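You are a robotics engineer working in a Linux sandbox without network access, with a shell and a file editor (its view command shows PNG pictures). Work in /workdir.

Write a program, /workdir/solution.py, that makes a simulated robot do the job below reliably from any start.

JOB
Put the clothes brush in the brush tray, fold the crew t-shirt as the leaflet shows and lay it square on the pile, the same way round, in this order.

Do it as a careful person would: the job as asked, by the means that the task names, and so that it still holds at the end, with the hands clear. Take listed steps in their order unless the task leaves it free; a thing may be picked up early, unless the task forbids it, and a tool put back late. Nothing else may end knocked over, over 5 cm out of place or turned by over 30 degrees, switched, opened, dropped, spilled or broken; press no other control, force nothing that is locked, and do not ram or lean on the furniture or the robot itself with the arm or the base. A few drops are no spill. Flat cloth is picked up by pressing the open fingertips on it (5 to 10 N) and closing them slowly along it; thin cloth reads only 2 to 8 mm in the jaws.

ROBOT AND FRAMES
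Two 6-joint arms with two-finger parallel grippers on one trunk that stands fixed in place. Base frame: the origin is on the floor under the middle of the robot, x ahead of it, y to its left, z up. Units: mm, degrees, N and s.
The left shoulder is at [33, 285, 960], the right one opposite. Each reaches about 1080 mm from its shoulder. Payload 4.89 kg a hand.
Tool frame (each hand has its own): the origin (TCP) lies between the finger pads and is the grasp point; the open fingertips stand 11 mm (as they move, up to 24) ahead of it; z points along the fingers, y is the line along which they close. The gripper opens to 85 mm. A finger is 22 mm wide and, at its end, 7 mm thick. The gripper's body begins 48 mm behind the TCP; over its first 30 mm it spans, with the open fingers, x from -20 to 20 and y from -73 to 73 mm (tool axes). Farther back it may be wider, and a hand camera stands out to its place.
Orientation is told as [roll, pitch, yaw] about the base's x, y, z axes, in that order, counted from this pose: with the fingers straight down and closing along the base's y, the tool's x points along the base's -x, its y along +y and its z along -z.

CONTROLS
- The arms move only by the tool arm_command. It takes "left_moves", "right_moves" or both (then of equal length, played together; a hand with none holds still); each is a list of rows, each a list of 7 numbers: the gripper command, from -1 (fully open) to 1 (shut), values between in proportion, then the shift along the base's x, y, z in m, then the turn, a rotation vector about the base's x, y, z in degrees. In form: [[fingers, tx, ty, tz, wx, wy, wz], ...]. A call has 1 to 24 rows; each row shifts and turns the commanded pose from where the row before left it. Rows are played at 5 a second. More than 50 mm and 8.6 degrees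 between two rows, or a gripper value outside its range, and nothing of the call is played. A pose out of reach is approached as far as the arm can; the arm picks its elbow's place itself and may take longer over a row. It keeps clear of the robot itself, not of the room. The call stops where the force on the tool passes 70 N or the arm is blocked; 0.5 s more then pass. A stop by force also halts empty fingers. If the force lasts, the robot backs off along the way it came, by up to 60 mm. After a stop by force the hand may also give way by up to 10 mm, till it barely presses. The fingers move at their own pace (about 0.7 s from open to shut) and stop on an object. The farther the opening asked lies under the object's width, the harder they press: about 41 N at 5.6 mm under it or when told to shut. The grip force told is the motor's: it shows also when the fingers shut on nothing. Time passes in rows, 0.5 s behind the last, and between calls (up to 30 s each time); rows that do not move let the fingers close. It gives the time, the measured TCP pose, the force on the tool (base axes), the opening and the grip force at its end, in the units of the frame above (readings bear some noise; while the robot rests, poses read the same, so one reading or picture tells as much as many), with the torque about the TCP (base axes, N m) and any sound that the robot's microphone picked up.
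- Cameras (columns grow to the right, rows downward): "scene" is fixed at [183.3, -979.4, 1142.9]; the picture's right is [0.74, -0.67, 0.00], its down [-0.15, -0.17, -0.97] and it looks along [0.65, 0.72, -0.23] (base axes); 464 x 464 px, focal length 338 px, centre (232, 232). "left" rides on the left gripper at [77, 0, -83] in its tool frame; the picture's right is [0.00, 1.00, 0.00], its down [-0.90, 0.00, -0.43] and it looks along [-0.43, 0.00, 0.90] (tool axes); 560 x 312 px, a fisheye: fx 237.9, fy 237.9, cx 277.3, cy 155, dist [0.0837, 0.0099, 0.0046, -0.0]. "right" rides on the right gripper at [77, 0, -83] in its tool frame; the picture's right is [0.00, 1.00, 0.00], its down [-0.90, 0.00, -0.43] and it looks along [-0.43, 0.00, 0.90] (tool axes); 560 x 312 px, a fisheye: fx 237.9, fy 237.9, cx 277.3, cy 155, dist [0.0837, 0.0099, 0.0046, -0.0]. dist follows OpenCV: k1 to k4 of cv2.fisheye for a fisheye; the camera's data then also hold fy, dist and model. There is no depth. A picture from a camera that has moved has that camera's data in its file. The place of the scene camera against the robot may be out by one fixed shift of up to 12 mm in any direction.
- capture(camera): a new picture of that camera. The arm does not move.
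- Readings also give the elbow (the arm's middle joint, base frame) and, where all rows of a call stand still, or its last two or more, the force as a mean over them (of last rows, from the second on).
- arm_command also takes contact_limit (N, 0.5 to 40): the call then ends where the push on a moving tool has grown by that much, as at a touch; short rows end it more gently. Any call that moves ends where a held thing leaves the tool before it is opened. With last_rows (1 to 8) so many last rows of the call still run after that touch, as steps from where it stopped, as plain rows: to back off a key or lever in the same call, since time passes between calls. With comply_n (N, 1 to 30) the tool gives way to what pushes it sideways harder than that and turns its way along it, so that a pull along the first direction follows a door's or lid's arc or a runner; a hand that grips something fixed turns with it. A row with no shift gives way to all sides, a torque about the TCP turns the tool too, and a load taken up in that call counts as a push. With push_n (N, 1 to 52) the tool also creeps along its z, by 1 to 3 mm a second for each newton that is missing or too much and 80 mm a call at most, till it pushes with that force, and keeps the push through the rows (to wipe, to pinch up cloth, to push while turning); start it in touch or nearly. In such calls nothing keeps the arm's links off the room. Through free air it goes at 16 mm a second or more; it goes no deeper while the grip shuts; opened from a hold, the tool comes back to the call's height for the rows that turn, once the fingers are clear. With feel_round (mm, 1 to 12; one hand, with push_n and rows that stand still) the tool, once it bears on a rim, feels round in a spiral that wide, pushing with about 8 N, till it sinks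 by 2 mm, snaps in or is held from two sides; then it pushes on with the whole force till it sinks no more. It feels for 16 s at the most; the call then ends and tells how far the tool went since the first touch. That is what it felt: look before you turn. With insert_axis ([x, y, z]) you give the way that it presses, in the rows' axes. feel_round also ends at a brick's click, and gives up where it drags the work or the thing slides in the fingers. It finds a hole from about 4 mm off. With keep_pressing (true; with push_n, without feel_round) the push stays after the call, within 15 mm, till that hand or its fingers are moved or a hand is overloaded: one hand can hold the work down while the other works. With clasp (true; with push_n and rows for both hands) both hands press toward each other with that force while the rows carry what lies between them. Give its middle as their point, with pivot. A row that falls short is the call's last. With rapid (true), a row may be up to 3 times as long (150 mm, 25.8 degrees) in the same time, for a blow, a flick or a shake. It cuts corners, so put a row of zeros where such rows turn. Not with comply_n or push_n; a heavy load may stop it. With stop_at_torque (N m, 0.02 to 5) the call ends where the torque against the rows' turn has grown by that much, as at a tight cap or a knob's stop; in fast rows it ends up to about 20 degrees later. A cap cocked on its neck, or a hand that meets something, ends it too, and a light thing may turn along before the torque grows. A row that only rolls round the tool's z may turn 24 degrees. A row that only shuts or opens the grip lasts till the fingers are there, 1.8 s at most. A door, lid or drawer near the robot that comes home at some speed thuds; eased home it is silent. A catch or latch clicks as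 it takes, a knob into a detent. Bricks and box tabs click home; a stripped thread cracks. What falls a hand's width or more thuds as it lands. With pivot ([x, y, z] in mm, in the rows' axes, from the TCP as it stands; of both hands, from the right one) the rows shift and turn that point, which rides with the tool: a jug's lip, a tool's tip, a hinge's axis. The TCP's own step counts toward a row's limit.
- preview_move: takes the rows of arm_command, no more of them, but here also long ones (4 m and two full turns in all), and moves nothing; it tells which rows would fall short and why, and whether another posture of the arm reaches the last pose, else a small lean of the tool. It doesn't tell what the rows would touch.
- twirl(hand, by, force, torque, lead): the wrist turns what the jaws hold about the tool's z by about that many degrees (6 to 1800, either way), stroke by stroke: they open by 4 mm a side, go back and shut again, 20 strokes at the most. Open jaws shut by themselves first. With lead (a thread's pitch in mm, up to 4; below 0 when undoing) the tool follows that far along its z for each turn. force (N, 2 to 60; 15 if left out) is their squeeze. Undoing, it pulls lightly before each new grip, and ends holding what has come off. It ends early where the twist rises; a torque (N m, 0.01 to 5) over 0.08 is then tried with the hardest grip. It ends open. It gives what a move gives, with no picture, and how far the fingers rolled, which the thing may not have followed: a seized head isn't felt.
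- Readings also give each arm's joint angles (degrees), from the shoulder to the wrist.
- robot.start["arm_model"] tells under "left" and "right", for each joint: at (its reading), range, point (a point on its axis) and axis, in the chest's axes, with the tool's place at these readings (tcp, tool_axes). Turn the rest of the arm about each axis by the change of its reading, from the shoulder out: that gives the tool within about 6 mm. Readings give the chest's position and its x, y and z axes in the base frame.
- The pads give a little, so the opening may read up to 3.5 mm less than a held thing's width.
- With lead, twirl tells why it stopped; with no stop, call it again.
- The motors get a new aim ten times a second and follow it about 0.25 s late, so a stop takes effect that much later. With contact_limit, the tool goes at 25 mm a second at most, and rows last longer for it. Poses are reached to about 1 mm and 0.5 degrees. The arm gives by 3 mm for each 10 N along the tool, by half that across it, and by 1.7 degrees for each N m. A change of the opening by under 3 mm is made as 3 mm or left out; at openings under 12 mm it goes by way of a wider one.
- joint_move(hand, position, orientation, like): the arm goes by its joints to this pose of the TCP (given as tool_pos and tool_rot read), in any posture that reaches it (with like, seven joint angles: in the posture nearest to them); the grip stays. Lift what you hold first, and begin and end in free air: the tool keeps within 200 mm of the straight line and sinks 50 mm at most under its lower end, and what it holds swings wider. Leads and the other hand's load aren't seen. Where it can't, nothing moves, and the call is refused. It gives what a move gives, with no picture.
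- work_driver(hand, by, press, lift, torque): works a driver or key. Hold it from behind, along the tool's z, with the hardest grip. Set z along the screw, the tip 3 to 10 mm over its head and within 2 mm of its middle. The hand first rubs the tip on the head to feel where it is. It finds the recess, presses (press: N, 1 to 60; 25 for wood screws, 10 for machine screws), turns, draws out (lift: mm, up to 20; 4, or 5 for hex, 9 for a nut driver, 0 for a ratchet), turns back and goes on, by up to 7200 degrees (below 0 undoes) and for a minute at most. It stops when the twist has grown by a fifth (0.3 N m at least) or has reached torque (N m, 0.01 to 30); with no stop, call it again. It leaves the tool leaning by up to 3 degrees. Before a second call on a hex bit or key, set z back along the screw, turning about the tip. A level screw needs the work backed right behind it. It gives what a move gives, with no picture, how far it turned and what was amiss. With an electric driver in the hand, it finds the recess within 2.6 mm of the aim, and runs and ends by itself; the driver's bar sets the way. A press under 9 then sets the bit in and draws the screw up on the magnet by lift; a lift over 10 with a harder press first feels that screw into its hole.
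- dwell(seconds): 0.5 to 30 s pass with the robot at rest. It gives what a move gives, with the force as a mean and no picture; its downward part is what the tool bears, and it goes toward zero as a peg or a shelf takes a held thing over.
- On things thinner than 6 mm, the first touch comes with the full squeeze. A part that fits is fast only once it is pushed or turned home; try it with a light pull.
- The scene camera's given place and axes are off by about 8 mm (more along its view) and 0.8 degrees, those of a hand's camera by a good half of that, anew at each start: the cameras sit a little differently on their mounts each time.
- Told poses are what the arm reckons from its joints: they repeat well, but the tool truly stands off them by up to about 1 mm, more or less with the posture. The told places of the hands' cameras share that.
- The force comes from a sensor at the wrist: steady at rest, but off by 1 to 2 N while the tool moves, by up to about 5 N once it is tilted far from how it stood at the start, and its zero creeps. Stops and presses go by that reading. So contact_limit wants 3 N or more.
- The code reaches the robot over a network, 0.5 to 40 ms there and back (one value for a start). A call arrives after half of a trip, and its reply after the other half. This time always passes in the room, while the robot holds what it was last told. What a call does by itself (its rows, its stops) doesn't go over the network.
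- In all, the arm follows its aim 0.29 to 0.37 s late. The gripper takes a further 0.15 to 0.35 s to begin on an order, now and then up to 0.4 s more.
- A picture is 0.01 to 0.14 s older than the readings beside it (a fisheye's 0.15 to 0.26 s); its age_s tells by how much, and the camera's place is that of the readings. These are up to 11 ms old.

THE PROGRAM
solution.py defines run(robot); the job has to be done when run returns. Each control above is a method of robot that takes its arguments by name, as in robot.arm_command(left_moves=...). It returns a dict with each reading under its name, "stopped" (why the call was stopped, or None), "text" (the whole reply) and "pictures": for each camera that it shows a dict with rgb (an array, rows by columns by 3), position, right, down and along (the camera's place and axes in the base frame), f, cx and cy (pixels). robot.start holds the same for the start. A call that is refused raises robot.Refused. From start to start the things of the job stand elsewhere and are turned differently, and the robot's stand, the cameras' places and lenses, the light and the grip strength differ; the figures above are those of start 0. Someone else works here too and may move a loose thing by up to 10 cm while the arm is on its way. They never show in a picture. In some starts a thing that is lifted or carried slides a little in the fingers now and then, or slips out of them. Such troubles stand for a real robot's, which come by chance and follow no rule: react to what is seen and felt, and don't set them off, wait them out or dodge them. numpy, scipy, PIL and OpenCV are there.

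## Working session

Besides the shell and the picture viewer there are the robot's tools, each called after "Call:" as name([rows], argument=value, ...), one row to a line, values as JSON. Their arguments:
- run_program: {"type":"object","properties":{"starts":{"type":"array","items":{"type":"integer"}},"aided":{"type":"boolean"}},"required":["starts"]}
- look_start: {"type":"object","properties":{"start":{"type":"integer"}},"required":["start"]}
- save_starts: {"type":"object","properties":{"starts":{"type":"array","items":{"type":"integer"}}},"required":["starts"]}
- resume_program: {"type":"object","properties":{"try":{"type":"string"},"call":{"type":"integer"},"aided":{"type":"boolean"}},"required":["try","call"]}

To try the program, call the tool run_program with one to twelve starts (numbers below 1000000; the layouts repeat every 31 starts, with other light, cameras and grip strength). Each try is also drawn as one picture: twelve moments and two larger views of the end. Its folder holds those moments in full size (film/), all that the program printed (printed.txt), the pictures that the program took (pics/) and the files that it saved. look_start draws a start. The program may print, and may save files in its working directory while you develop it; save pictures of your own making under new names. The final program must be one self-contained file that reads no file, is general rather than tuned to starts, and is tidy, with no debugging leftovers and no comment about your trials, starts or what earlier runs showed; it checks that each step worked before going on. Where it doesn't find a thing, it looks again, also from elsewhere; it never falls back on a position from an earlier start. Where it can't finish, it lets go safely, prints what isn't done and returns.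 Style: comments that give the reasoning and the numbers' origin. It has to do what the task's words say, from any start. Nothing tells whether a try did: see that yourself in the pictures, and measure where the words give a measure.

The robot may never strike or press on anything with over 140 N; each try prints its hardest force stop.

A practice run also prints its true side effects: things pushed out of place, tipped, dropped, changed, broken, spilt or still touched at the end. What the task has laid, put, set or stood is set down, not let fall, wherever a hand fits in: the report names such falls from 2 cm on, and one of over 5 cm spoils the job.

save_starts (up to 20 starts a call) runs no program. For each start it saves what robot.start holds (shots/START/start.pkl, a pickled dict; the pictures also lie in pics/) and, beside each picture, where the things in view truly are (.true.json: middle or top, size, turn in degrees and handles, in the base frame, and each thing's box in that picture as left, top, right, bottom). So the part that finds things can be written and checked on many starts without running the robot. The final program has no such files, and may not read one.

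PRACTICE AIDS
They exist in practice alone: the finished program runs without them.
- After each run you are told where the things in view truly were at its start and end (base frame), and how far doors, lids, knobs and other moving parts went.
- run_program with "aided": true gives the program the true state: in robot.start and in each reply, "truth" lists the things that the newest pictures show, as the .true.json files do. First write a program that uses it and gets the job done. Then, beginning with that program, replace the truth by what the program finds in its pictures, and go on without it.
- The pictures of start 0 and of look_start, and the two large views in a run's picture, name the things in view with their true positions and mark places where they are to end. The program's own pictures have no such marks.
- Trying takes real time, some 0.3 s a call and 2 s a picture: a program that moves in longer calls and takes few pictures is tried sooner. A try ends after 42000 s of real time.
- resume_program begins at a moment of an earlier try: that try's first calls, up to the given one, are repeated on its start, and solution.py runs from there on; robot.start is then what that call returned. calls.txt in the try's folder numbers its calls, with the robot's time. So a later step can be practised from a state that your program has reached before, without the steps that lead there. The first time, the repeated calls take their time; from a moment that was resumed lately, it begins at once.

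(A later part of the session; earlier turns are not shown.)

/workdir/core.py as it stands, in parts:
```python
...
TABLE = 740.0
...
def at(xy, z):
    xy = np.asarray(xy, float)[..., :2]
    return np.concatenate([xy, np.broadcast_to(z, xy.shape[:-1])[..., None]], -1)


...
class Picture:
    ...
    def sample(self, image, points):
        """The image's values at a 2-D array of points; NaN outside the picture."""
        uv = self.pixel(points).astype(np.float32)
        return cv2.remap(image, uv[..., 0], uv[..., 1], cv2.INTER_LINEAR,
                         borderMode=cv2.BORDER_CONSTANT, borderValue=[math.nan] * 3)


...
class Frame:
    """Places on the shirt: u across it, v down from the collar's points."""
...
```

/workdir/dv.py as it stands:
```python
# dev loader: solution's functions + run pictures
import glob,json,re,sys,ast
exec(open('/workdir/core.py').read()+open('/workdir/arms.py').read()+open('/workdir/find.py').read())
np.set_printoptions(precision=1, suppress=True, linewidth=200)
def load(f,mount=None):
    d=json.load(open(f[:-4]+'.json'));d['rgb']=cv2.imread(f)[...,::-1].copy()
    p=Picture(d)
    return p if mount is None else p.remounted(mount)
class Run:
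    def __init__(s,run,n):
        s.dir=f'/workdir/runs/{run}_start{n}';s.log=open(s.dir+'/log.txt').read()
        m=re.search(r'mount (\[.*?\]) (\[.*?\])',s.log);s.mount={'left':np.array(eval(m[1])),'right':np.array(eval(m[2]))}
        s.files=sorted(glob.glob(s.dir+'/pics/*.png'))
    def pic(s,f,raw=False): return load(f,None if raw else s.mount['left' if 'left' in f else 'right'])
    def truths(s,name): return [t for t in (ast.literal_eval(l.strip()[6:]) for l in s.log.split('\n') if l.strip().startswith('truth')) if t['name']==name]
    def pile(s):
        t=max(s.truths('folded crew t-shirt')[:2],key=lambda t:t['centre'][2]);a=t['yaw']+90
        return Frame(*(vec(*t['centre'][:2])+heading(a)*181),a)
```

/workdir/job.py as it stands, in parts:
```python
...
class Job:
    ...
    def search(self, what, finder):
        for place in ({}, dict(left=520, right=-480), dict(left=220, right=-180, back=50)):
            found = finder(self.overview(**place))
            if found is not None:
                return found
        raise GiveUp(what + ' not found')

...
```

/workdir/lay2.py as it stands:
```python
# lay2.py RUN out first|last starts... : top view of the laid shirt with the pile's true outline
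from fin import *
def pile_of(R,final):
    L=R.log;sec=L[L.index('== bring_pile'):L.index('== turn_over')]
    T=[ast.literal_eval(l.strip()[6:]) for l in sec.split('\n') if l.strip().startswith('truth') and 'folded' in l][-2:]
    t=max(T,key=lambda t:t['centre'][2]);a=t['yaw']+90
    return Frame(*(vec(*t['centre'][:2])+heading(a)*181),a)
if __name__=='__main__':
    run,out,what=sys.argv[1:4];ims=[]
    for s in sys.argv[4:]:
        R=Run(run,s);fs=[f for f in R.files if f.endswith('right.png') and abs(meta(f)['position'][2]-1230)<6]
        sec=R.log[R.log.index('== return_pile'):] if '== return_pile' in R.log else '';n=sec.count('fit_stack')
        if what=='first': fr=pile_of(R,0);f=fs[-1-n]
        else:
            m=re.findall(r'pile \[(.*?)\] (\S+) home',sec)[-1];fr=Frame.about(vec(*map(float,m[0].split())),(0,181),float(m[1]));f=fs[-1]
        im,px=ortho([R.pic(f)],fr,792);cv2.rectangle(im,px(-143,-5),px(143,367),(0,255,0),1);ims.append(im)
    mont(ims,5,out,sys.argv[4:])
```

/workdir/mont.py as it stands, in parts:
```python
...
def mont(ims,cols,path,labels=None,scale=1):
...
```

View /workdir/v/a.png

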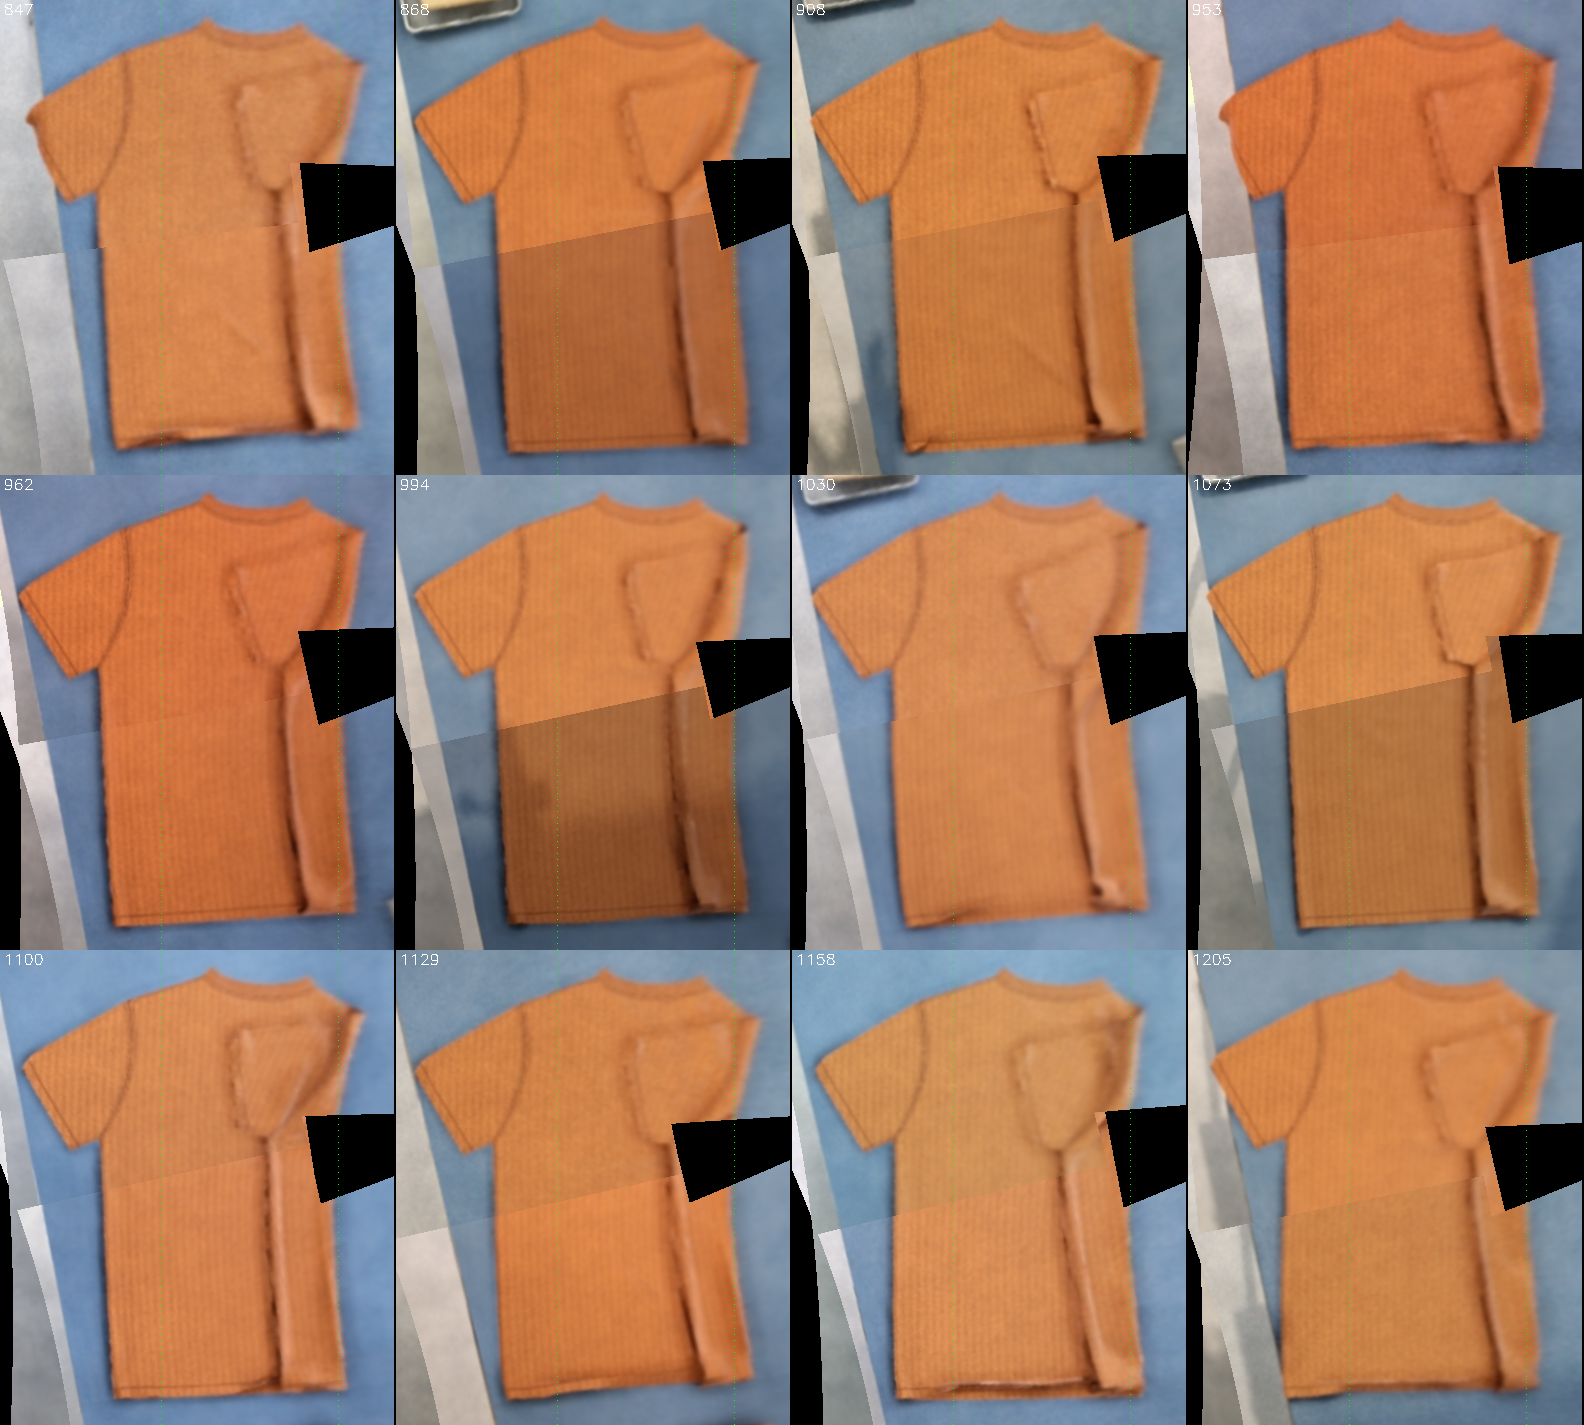

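```bash
cd /workdir; sed -n '/^cuff/,/== fold_near/p' runs/022_start868/log.txt | cut -c1-420 | sed "s/'name': 'orange crew t-shirt', //"; ls runs/022_start868/pics | grep png | tr '\n' ' '; cat mont.py
```

```text
cuff [-315.7  236.9]
  rim left [1.8 4.1 2.1]
  press t=92.7 real=787 l:[819.6 357.2 741.7] F[0.3, -0.3, 2.7] gap 40.5/0.4 r:[942.7 -84.5 767.7] F[-0.2, 0.0, 0.9] gap 40.5/0.1 
  press t=93.5 real=889 l:[819.7 357.2 741.4] F[-0.4, -0.4, 4.3] gap 40.5/1.1 r:[942.6 -84.6 768. ] F[-0.1, -0.2, 0.8] gap 40.5/0.1 
  press t=94.4 real=994 l:[819.8 357.2 741.4] F[-1.0, -0.6, 6.5] gap 40.8/0.4 r:[942.5 -84.6 768.1] F[0.0, -0.2, 0.7] gap 40.5/0.0 
  shut t=95.9 real=1207 l:[820.5 356.5 743.8] F[2.7, -0.6, 7.2] gap 2.8/28.6 r:[943.1 -84.8 769.2] F[-0.4, -0.2, 0.6] gap 2.8/29.0 
  pinched t=97.0 real=1344 l:[819.1 357.3 753.6] F[0.8, -0.4, -0.6] gap 2.8/28.6 r:[942.9 -85.  783.1] F[-0.4, -0.4, -0.1] gap 2.8/28.6 
   truth {'centre': [845.0, 16.0, 750.0], 'corners': [[871.0, -317.0, 742.0], [1046.0, 141.0, 742.0], [841.0, 372.0, 751.0], [650.0, -110.0, 742.0]], 'top_z': 817.0, 'own_corners': [[926.0, -87.0, 787.0], [772.0, 81.0, 765.0], [892.0, -300.0, 741.0], [832.0, 367.0, 755.0]], 'lies_open': 0.49, 'neck': [1029.0, 60.0, 742.0]}
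up t=101.5 real=1902 l:[ 600.4  290.1 1313.6] F[0.3, -0.6, -1.1] gap 2.8/28.3 r:[ 601.2 -155.8 1179.4] F[0.6, 0.4, -0.6] gap 2.8/28.4 
hang span 505.0 tension 0.7 t=104.2 real=2133 l:[ 451.4  330.  1313.6] F[0.4, -0.9, -0.9] gap 2.8/28.7 r:[ 451.3 -174.8 1179.9] F[0.6, 0.5, -0.3] gap 2.8/29.1 
hang span 515.0 tension 1.0 t=105.0 real=2200 l:[ 451.2  340.1 1314.1] F[0.7, -1.5, -0.8] gap 2.8/29.1 r:[ 451.3 -174.8 1179.9] F[0.7, 0.5, -0.3] gap 2.8/28.9 
hang span 525.0 tension 1.2 t=105.9 real=2258 l:[ 451.7  350.1 1314.4] F[0.0, -1.7, -0.9] gap 2.8/29.0 r:[ 451.2 -174.7 1179.9] F[0.7, 0.8, -0.3] gap 2.8/28.7 
hang span 535.0 tension 1.7 t=106.7 real=2315 l:[ 451.8  360.  1314. ] F[-0.1, -2.2, -1.1] gap 2.8/28.9 r:[ 451.2 -174.7 1180. ] F[0.7, 1.1, -0.2] gap 2.8/29.1 
   truth {'centre': [461.0, 150.0, 972.0], 'corners': [[451.0, -188.0, 1162.0], [475.0, -190.0, 1041.0], [478.0, 403.0, 995.0], [424.0, 395.0, 877.0]], 'top_z': 1329.0, 'own_corners': [[439.0, -167.0, 1191.0], [479.0, -156.0, 721.0], [427.0, 232.0, 615.0], [452.0, 386.0, 1315.0]], 'lies_open': 0.09, 'neck': [434.0, 398.0, 929.0]}
edge t=112.1 real=2735 l:[774.8 370.1 782.8] F[-1.5, -2.2, -0.1] gap 2.8/28.6 r:[ 640.7 -174.8  781.8] F[-0.4, 1.3, -0.4] gap 2.8/28.9 
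far t=114.9 real=3010 l:[1096.   370.1  760.6] F[0.9, -2.4, 2.9] gap 2.8/28.3 r:[ 963.  -174.6  760.6] F[0.0, 1.3, 0.2] gap 2.8/29.0 
   truth {'centre': [784.0, 160.0, 730.0], 'corners': [[981.0, -185.0, 761.0], [1095.0, 387.0, 761.0], [594.0, 426.0, 741.0], [578.0, -185.0, 694.0]], 'top_z': 786.0, 'own_corners': [[950.0, -168.0, 771.0], [578.0, -185.0, 694.0], [578.0, 298.0, 558.0], [1095.0, 387.0, 761.0]], 'lies_open': 0.82, 'neck': [754.0, 453.0, 742.0]}
  before letting go t=118.0 real=3309 l:[728.4 370.2 764.8] F[2.0, -1.9, 1.6] gap 2.8/28.6 r:[ 832.2 -174.6  762.5] F[-1.1, 0.7, 0.4] gap 2.8/28.5 
   truth {'centre': [734.0, 155.0, 732.0], 'corners': [[581.0, -186.0, 687.0], [899.0, -203.0, 746.0], [908.0, 410.0, 747.0], [594.0, 427.0, 740.0]], 'top_z': 790.0, 'own_corners': [[820.0, -165.0, 769.0], [581.0, -186.0, 687.0], [577.0, 299.0, 556.0], [727.0, 386.0, 765.0]], 'lies_open': 0.59, 'neck': [755.0, 453.0, 742.0]}
  guess [ 773.  523.   90.  140.  140. -239.  686.    8.    0.]
  FIT   [ 756.1  473.1   88.8  135.8  174.3 -239.   671.4    8.     0. ] seen 0.54 good 0.5
  measured t=123.6 real=3512 l:[ 690.5  463.9 1195. ] F[0.7, -0.6, 0.7] gap 85.2/0.1 r:[ 691.8  -77.  1195. ] F[0.2, -0.3, -0.2] gap 85.2/0.0 
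   truth {'centre': [736.0, 153.0, 730.0], 'corners': [[581.0, -186.0, 687.0], [904.0, -203.0, 755.0], [909.0, 409.0, 742.0], [594.0, 427.0, 740.0]], 'top_z': 772.0, 'own_corners': [[820.0, -180.0, 747.0], [581.0, -186.0, 687.0], [577.0, 300.0, 556.0], [718.0, 354.0, 750.0]], 'lies_open': 0.6, 'neck': [755.0, 453.0, 742.0]}
== push_far
  goal [1021.7  501.7] 76.25
  press t=129.3 real=3577 l:[858.6 377.3 751. ] F[1.0, -0.5, 5.7] gap 30.0/0.2 r:[ 889.1 -151.   749.1] F[-0.3, 0.4, 4.3] gap 29.5/0.1 
  press t=130.2 real=3622 l:[858.4 377.3 750.5] F[1.5, -0.5, 7.6] gap 30.0/0.4 r:[ 889.  -150.9  749.2] F[-0.2, 0.4, 4.0] gap 29.5/0.1 
  press t=131.0 real=3658 l:[858.6 377.1 750.5] F[0.9, -0.4, 9.5] gap 30.0/0.2 r:[ 889.1 -150.9  749.1] F[-0.7, 0.1, 5.4] gap 29.5/0.0 
  slid t=133.9 real=3789 l:[1100.3  386.   750.6] F[-0.3, -0.9, 8.4] gap 30.0/0.2 r:[1015.5 -136.7  748.4] F[-2.7, -0.8, 6.3] gap 30.0/0.4 
  guess [1021.7  501.7   76.2  135.8  174.3 -239.   671.4    8.     0. ]
  FIT   [ 999.9  505.4   78.9  128.1  162.6 -223.2  682.7   10.2    4.2] seen 0.87 good 0.76
  measured t=138.4 real=3847 l:[ 690.7  444.8 1195. ] F[0.8, -0.4, 0.1] gap 85.2/0.1 r:[ 691.2  -81.  1194.3] F[0.2, -0.5, -0.3] gap 85.2/0.1 
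   truth {'centre': [901.0, 192.0, 744.0], 'corners': [[1020.0, -190.0, 755.0], [1150.0, 407.0, 747.0], [615.0, 422.0, 747.0], [651.0, -134.0, 742.0]], 'top_z': 770.0, 'own_corners': [[944.0, -160.0, 745.0], [654.0, -133.0, 755.0], [625.0, 430.0, 744.0], [953.0, 393.0, 752.0]], 'lies_open': 0.77, 'neck': [1005.0, 479.0, 742.0]}
== fold_near_side
000_left.png 000_right.png 000_scene.png 002_left.png 003_right.png 006_left.png 007_right.png 009_left.png 010_right.png 012_left.png 013_right.png 015_left.png 016_right.png 019_left.png 020_right.png 023_right.png 038_left.png 039_right.png 043_left.png 050_left.png 058_left.png 067_left.png 070_left.png 071_right.png 073_right.png 075_left.png 076_right.png 079_left.png 080_right.png 082_left.png 087_left.png 088_right.png 091_left.png 092_right.png 093_scene.png 102_right.png 103_scene.png 108_left.png 109_scene.png 111_left.png 112_right.png 113_scene.png 116_left.png 117_right.png 118_scene.png 130_left.png 131_right.png 132_scene.png 135_right.png 138_left.png 139_right.png 143_left.png 144_right.png 145_scene.png 147_left.png 148_right.png 149_scene.png 152_left.png 153_right.png 154_scene.png 163_left.png 164_right.png 165_scene.png import sys,cv2,numpy as np
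def mont(ims,cols,path,labels=None,scale=1):
    ims=[cv2.resize(i,None,fx=scale,fy=scale,interpolation=cv2.INTER_AREA if scale<1 else cv2.INTER_CUBIC) if scale!=1 else i.copy() for i in ims]
    h=max(i.shape[0] for i in ims);w=max(i.shape[1] for i in ims)
    rows=(len(ims)+cols-1)//cols
    M=np.zeros((rows*h,cols*w,3),np.uint8)
    for k,i in enumerate(ims):
        if i.ndim==2:i=cv2.cvtColor(i,cv2.COLOR_GRAY2BGR)
        if labels: 
            cv2.putText(i,str(labels[k]),(4,18),0,0.6,(0,0,0),4);cv2.putText(i,str(labels[k]),(4,18),0,0.6,(0,255,255),1)
        M[k//cols*h:k//cols*h+i.shape[0],k%cols*w:k%cols*w+i.shape[1]]=i
    cv2.imwrite(path,M)
if __name__=='__main__':
    out,cols,scale=sys.argv[1],int(sys.argv[2]),float(sys.argv[3])
    fs=sys.argv[4:]
    mont([cv2.imread(f) for f in fs],cols,out,[f.split('/')[-1][:-4] for f in fs],scale)
```

```bash
cd /workdir; d=runs/022_start868/pics; python mont.py v/a.png 3 1 $d/102_right.png $d/108_left.png $d/111_left.png $d/112_right.png $d/116_left.png $d/117_right.png $d/103_scene.png $d/109_scene.png $d/113_scene.png; python stages.py 022 v/b.png 0,3 868 908 962 994
```

```text
(no output)
```

View /workdir/v/a.png

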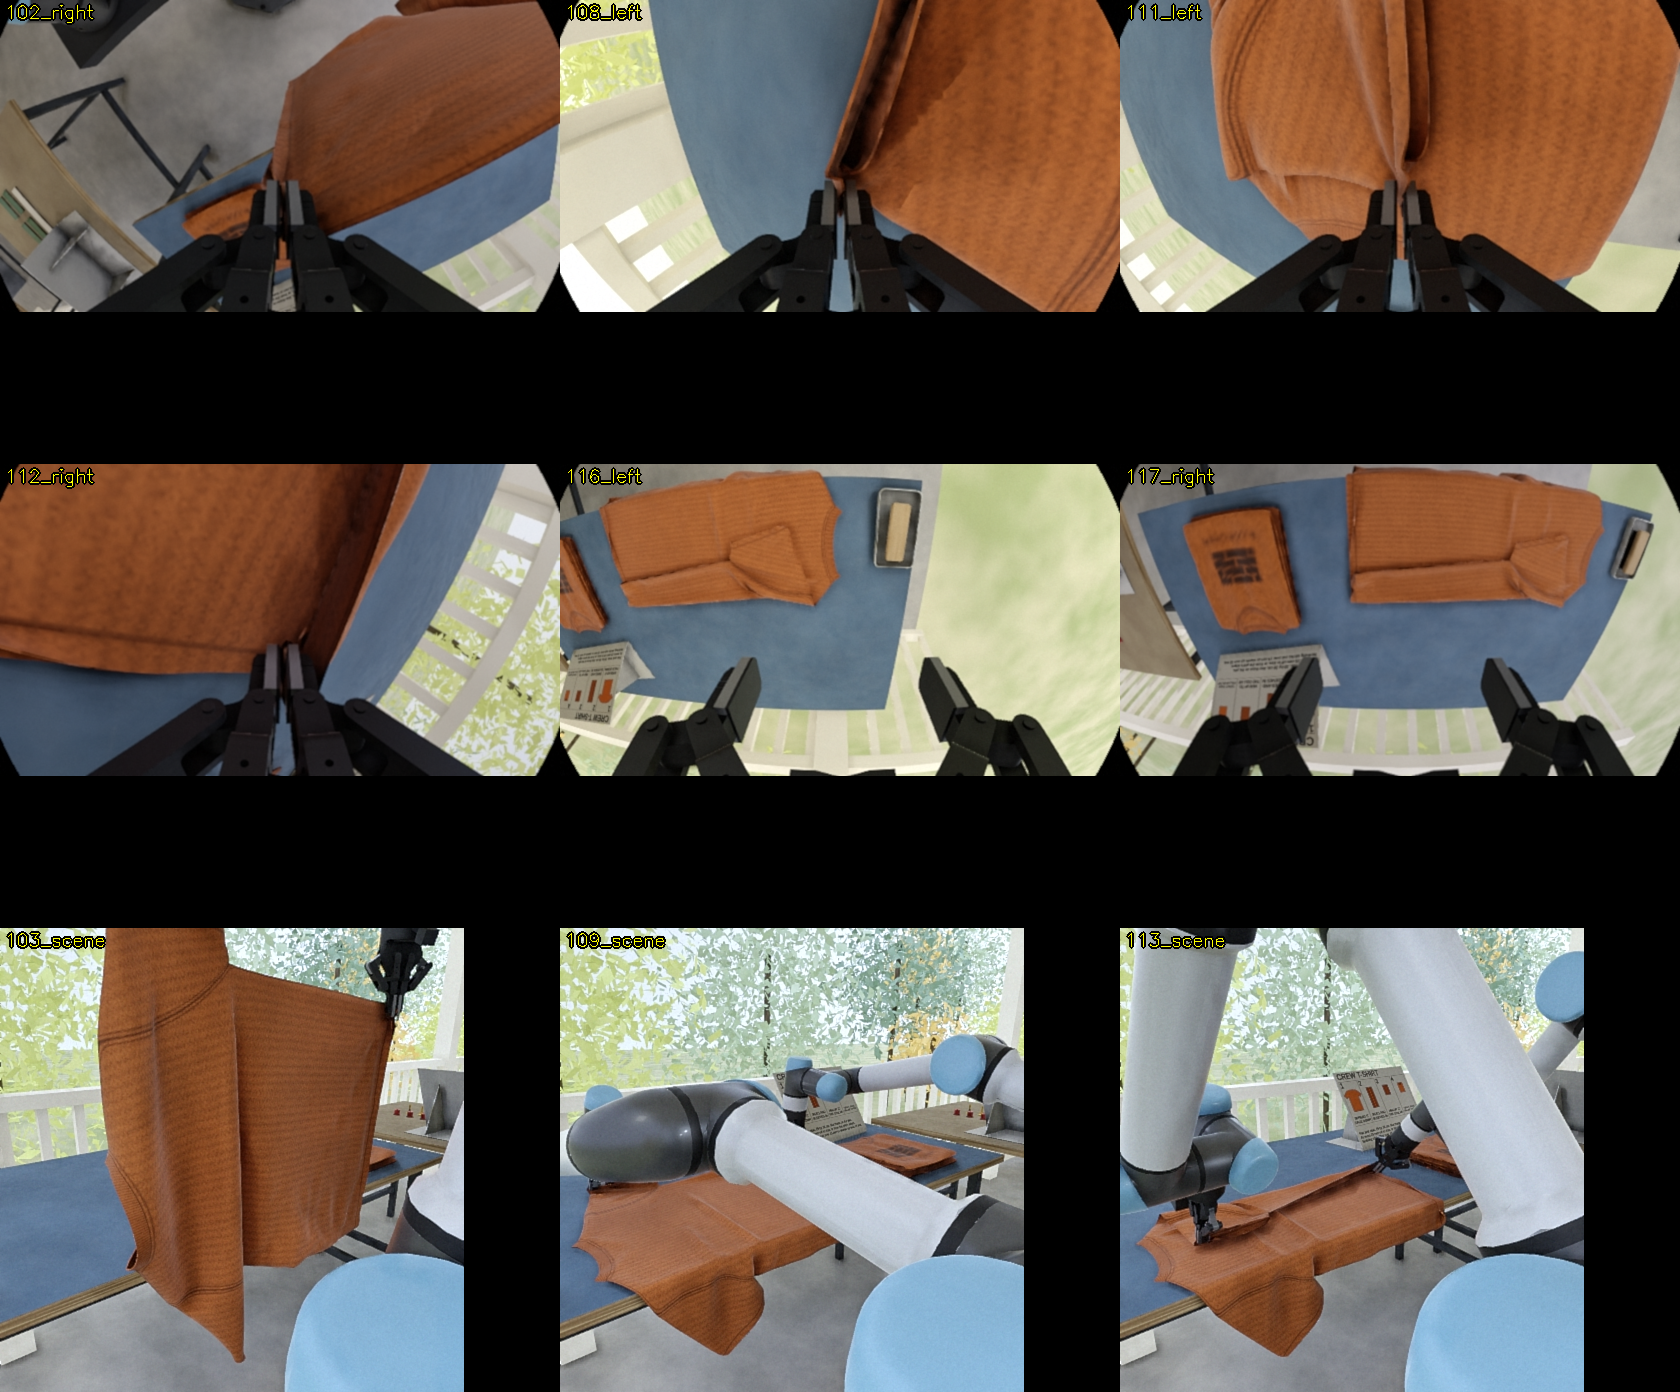

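View /workdir/v/b.png

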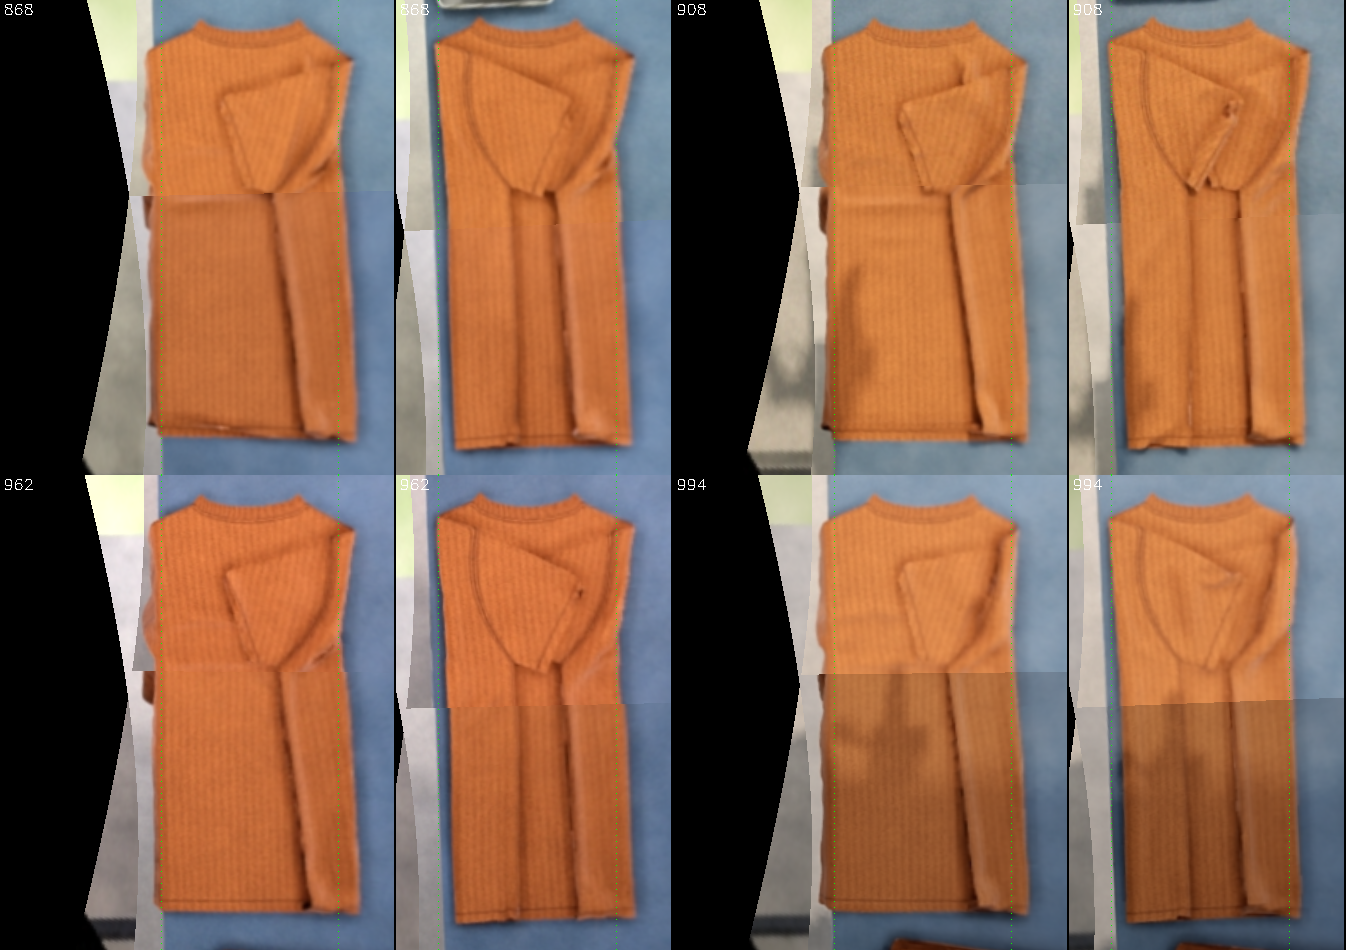

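```bash
cd /workdir; cat > q2.py <<'E'
from dv import *
from mont import mont
ims=[];lab=[]
for n in (847,953,1030,1129,868,962,1073,1158,908,994,1100,1205):
    R=Run('022',n)
    p=np.array([float(x) for x in re.findall(r'FIT\s+\[(.*?)\]',R.log)[0].split()])
    g=[R.files[i:i+2] for i,f in enumerate(R.files[:-2]) if 'left' in f and 'right' in R.files[i+1] and 'scene' in R.files[i+2] and '000_' not in f and json.load(open(f[:-4]+'.json'))['position'][2]>1270][0]
    u,v=np.meshgrid(np.arange(-110,200,.8),np.arange(30,340,.8));P=R.pic(g[0])
    im=np.nan_to_num(P.sample(P.data['rgb'].astype(np.float32),at(Frame(*p[:3])(u,v),TABLE+8)))
    m=np.median(im[...,0]);im=np.uint8(np.clip((im*170/m-128)*1.6+100,0,255))[...,::-1].copy()
    ims.append(im);lab.append(f"{n} {re.search(r'release.: (.*?[)])',R.log)[1]}")
mont(ims,4,'v/a.png',lab)
E
python q2.py
```

```text
(no output)
```

View /workdir/v/a.png

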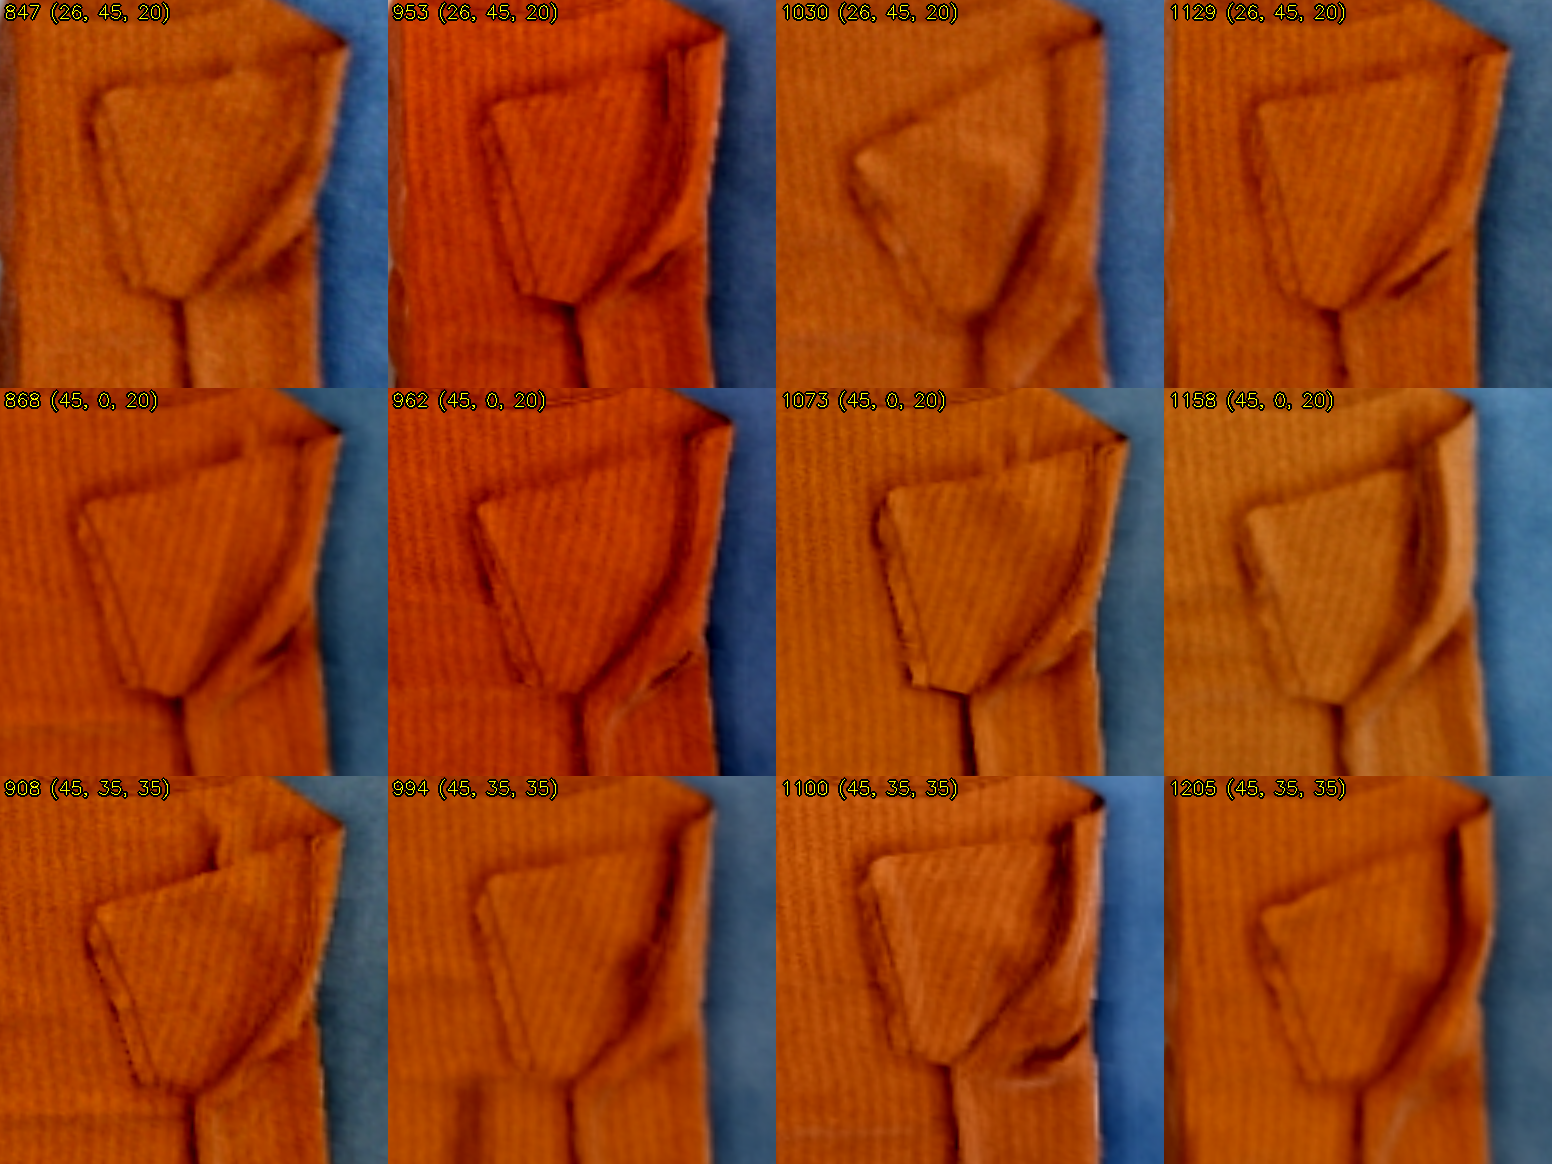

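```bash
cd /workdir; python stages.py 022 v/b.png 4 994 1205 1073 1100 1158; python lay2.py 022 v/a.png last 994 1205 1073 1100; python mont.py v/c.png 1 1 v/a.png v/b.png; for s in 994 1205 1073 1100 1158; do grep -E "^  (held|lean)" runs/022_start$s/log.txt | tail -2; done
```

```text
  lean 0 29
  held {'left': array([ 75.4, 326.7]), 'right': array([-74.7, 324.1])}
  lean 0 22
  held {'left': array([ 86., 323.]), 'right': array([-87.8, 326. ])}
  lean 0 22
  held {'left': array([ 88.9, 325.6]), 'right': array([-87.1, 322.6])}
  lean 0 28
  held {'left': array([ 77.7, 321.3]), 'right': array([-76.4, 322.3])}
  lean 0 35
  held {'left': array([ 65.5, 319.5]), 'right': array([-64.9, 321.1])}
```

View /workdir/v/c.png

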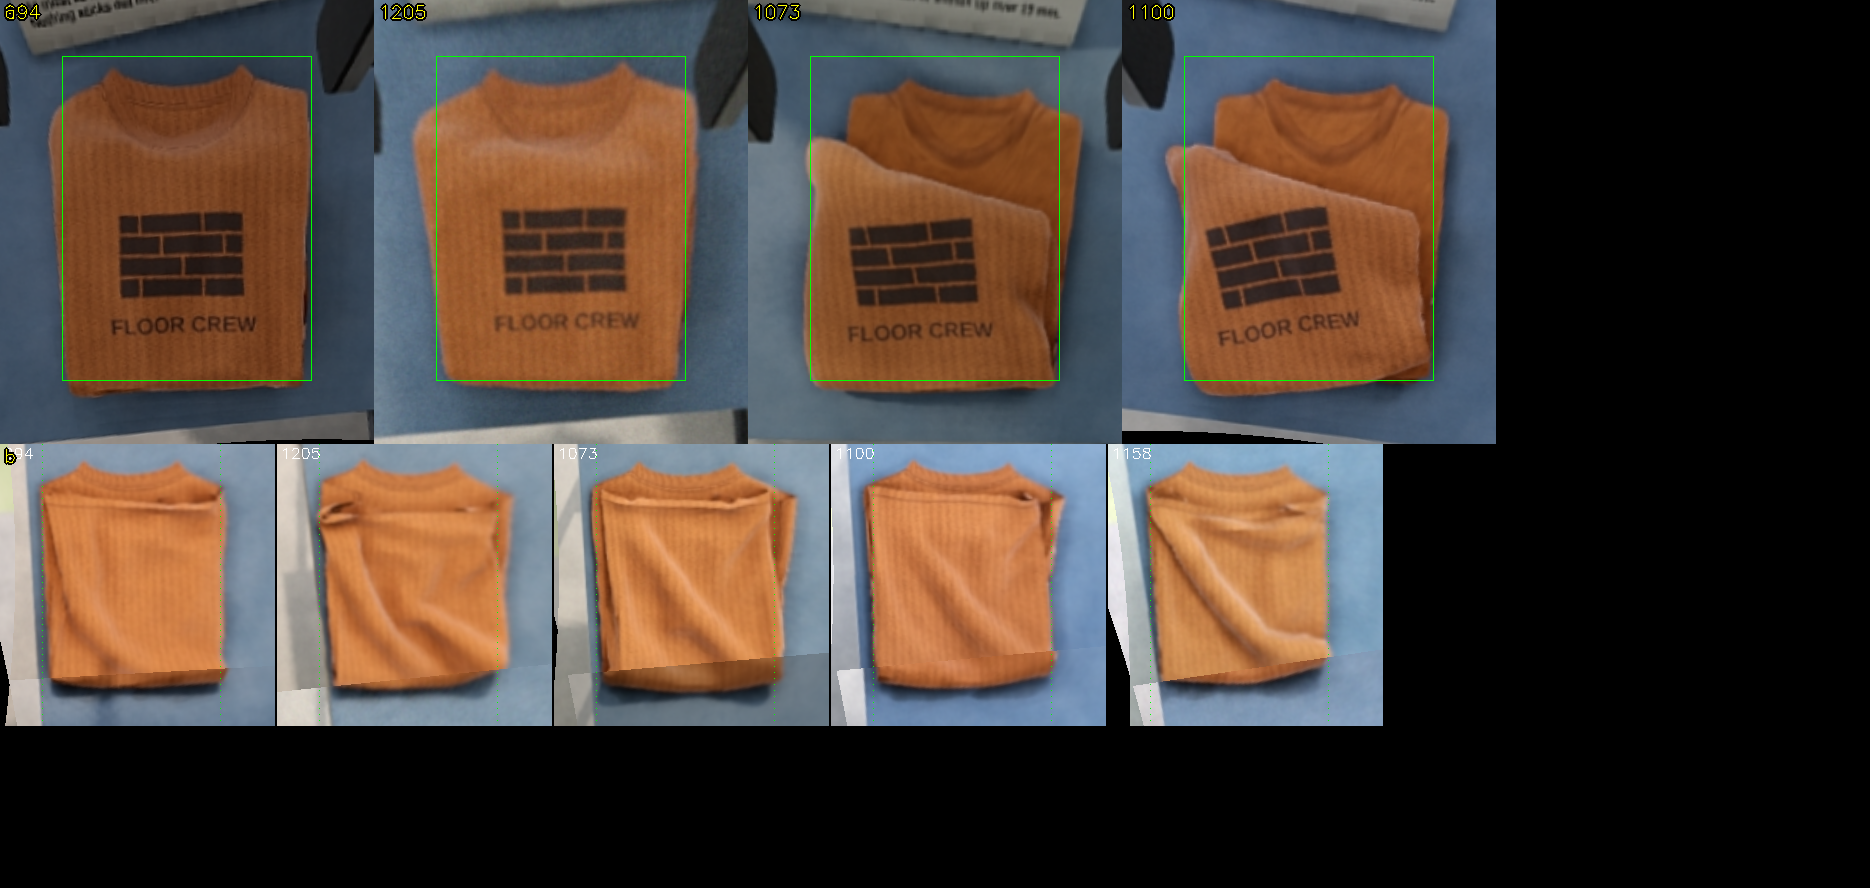

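```bash
cd /workdir; cat > q2.py <<'E'
from dv import *
from mont import mont
ims=[]
for f in ('037_left','038_right'):
    P=load(f'runs/008_start25/pics/{f}.png')
    x,y=np.meshgrid(np.arange(580,1120,.9),np.arange(420,-400,-.9))
    im=np.nan_to_num(P.sample(P.data['rgb'].astype(np.float32),at(np.stack([x,y],-1),TABLE+4)))
    im=np.uint8(np.clip((im-100)*1.5+100,0,255))[...,::-1].copy()
    for xx in range(600,1101,100): im[::8,int((xx-580)/.9)]=(0,255,0)
    for yy in range(400,-400,-100): im[int((420-yy)/.9),::8]=(0,255,0)
    ims.append(im)
ims.append(cv2.resize(cv2.imread('runs/022_start868/pics/109_scene.png')[200:440,:300],None,fx=2,fy=2))
mont(ims,3,'v/a.png')
E
python q2.py; for s in 847 953 1073 1100 1205 908; do ls runs/022_start$s/pics/*scene.png | sed -n 4p; done > /tmp/l; python mont.py v/b.png 3 1.2 $(cat /tmp/l)
```

```text
(no output)
```

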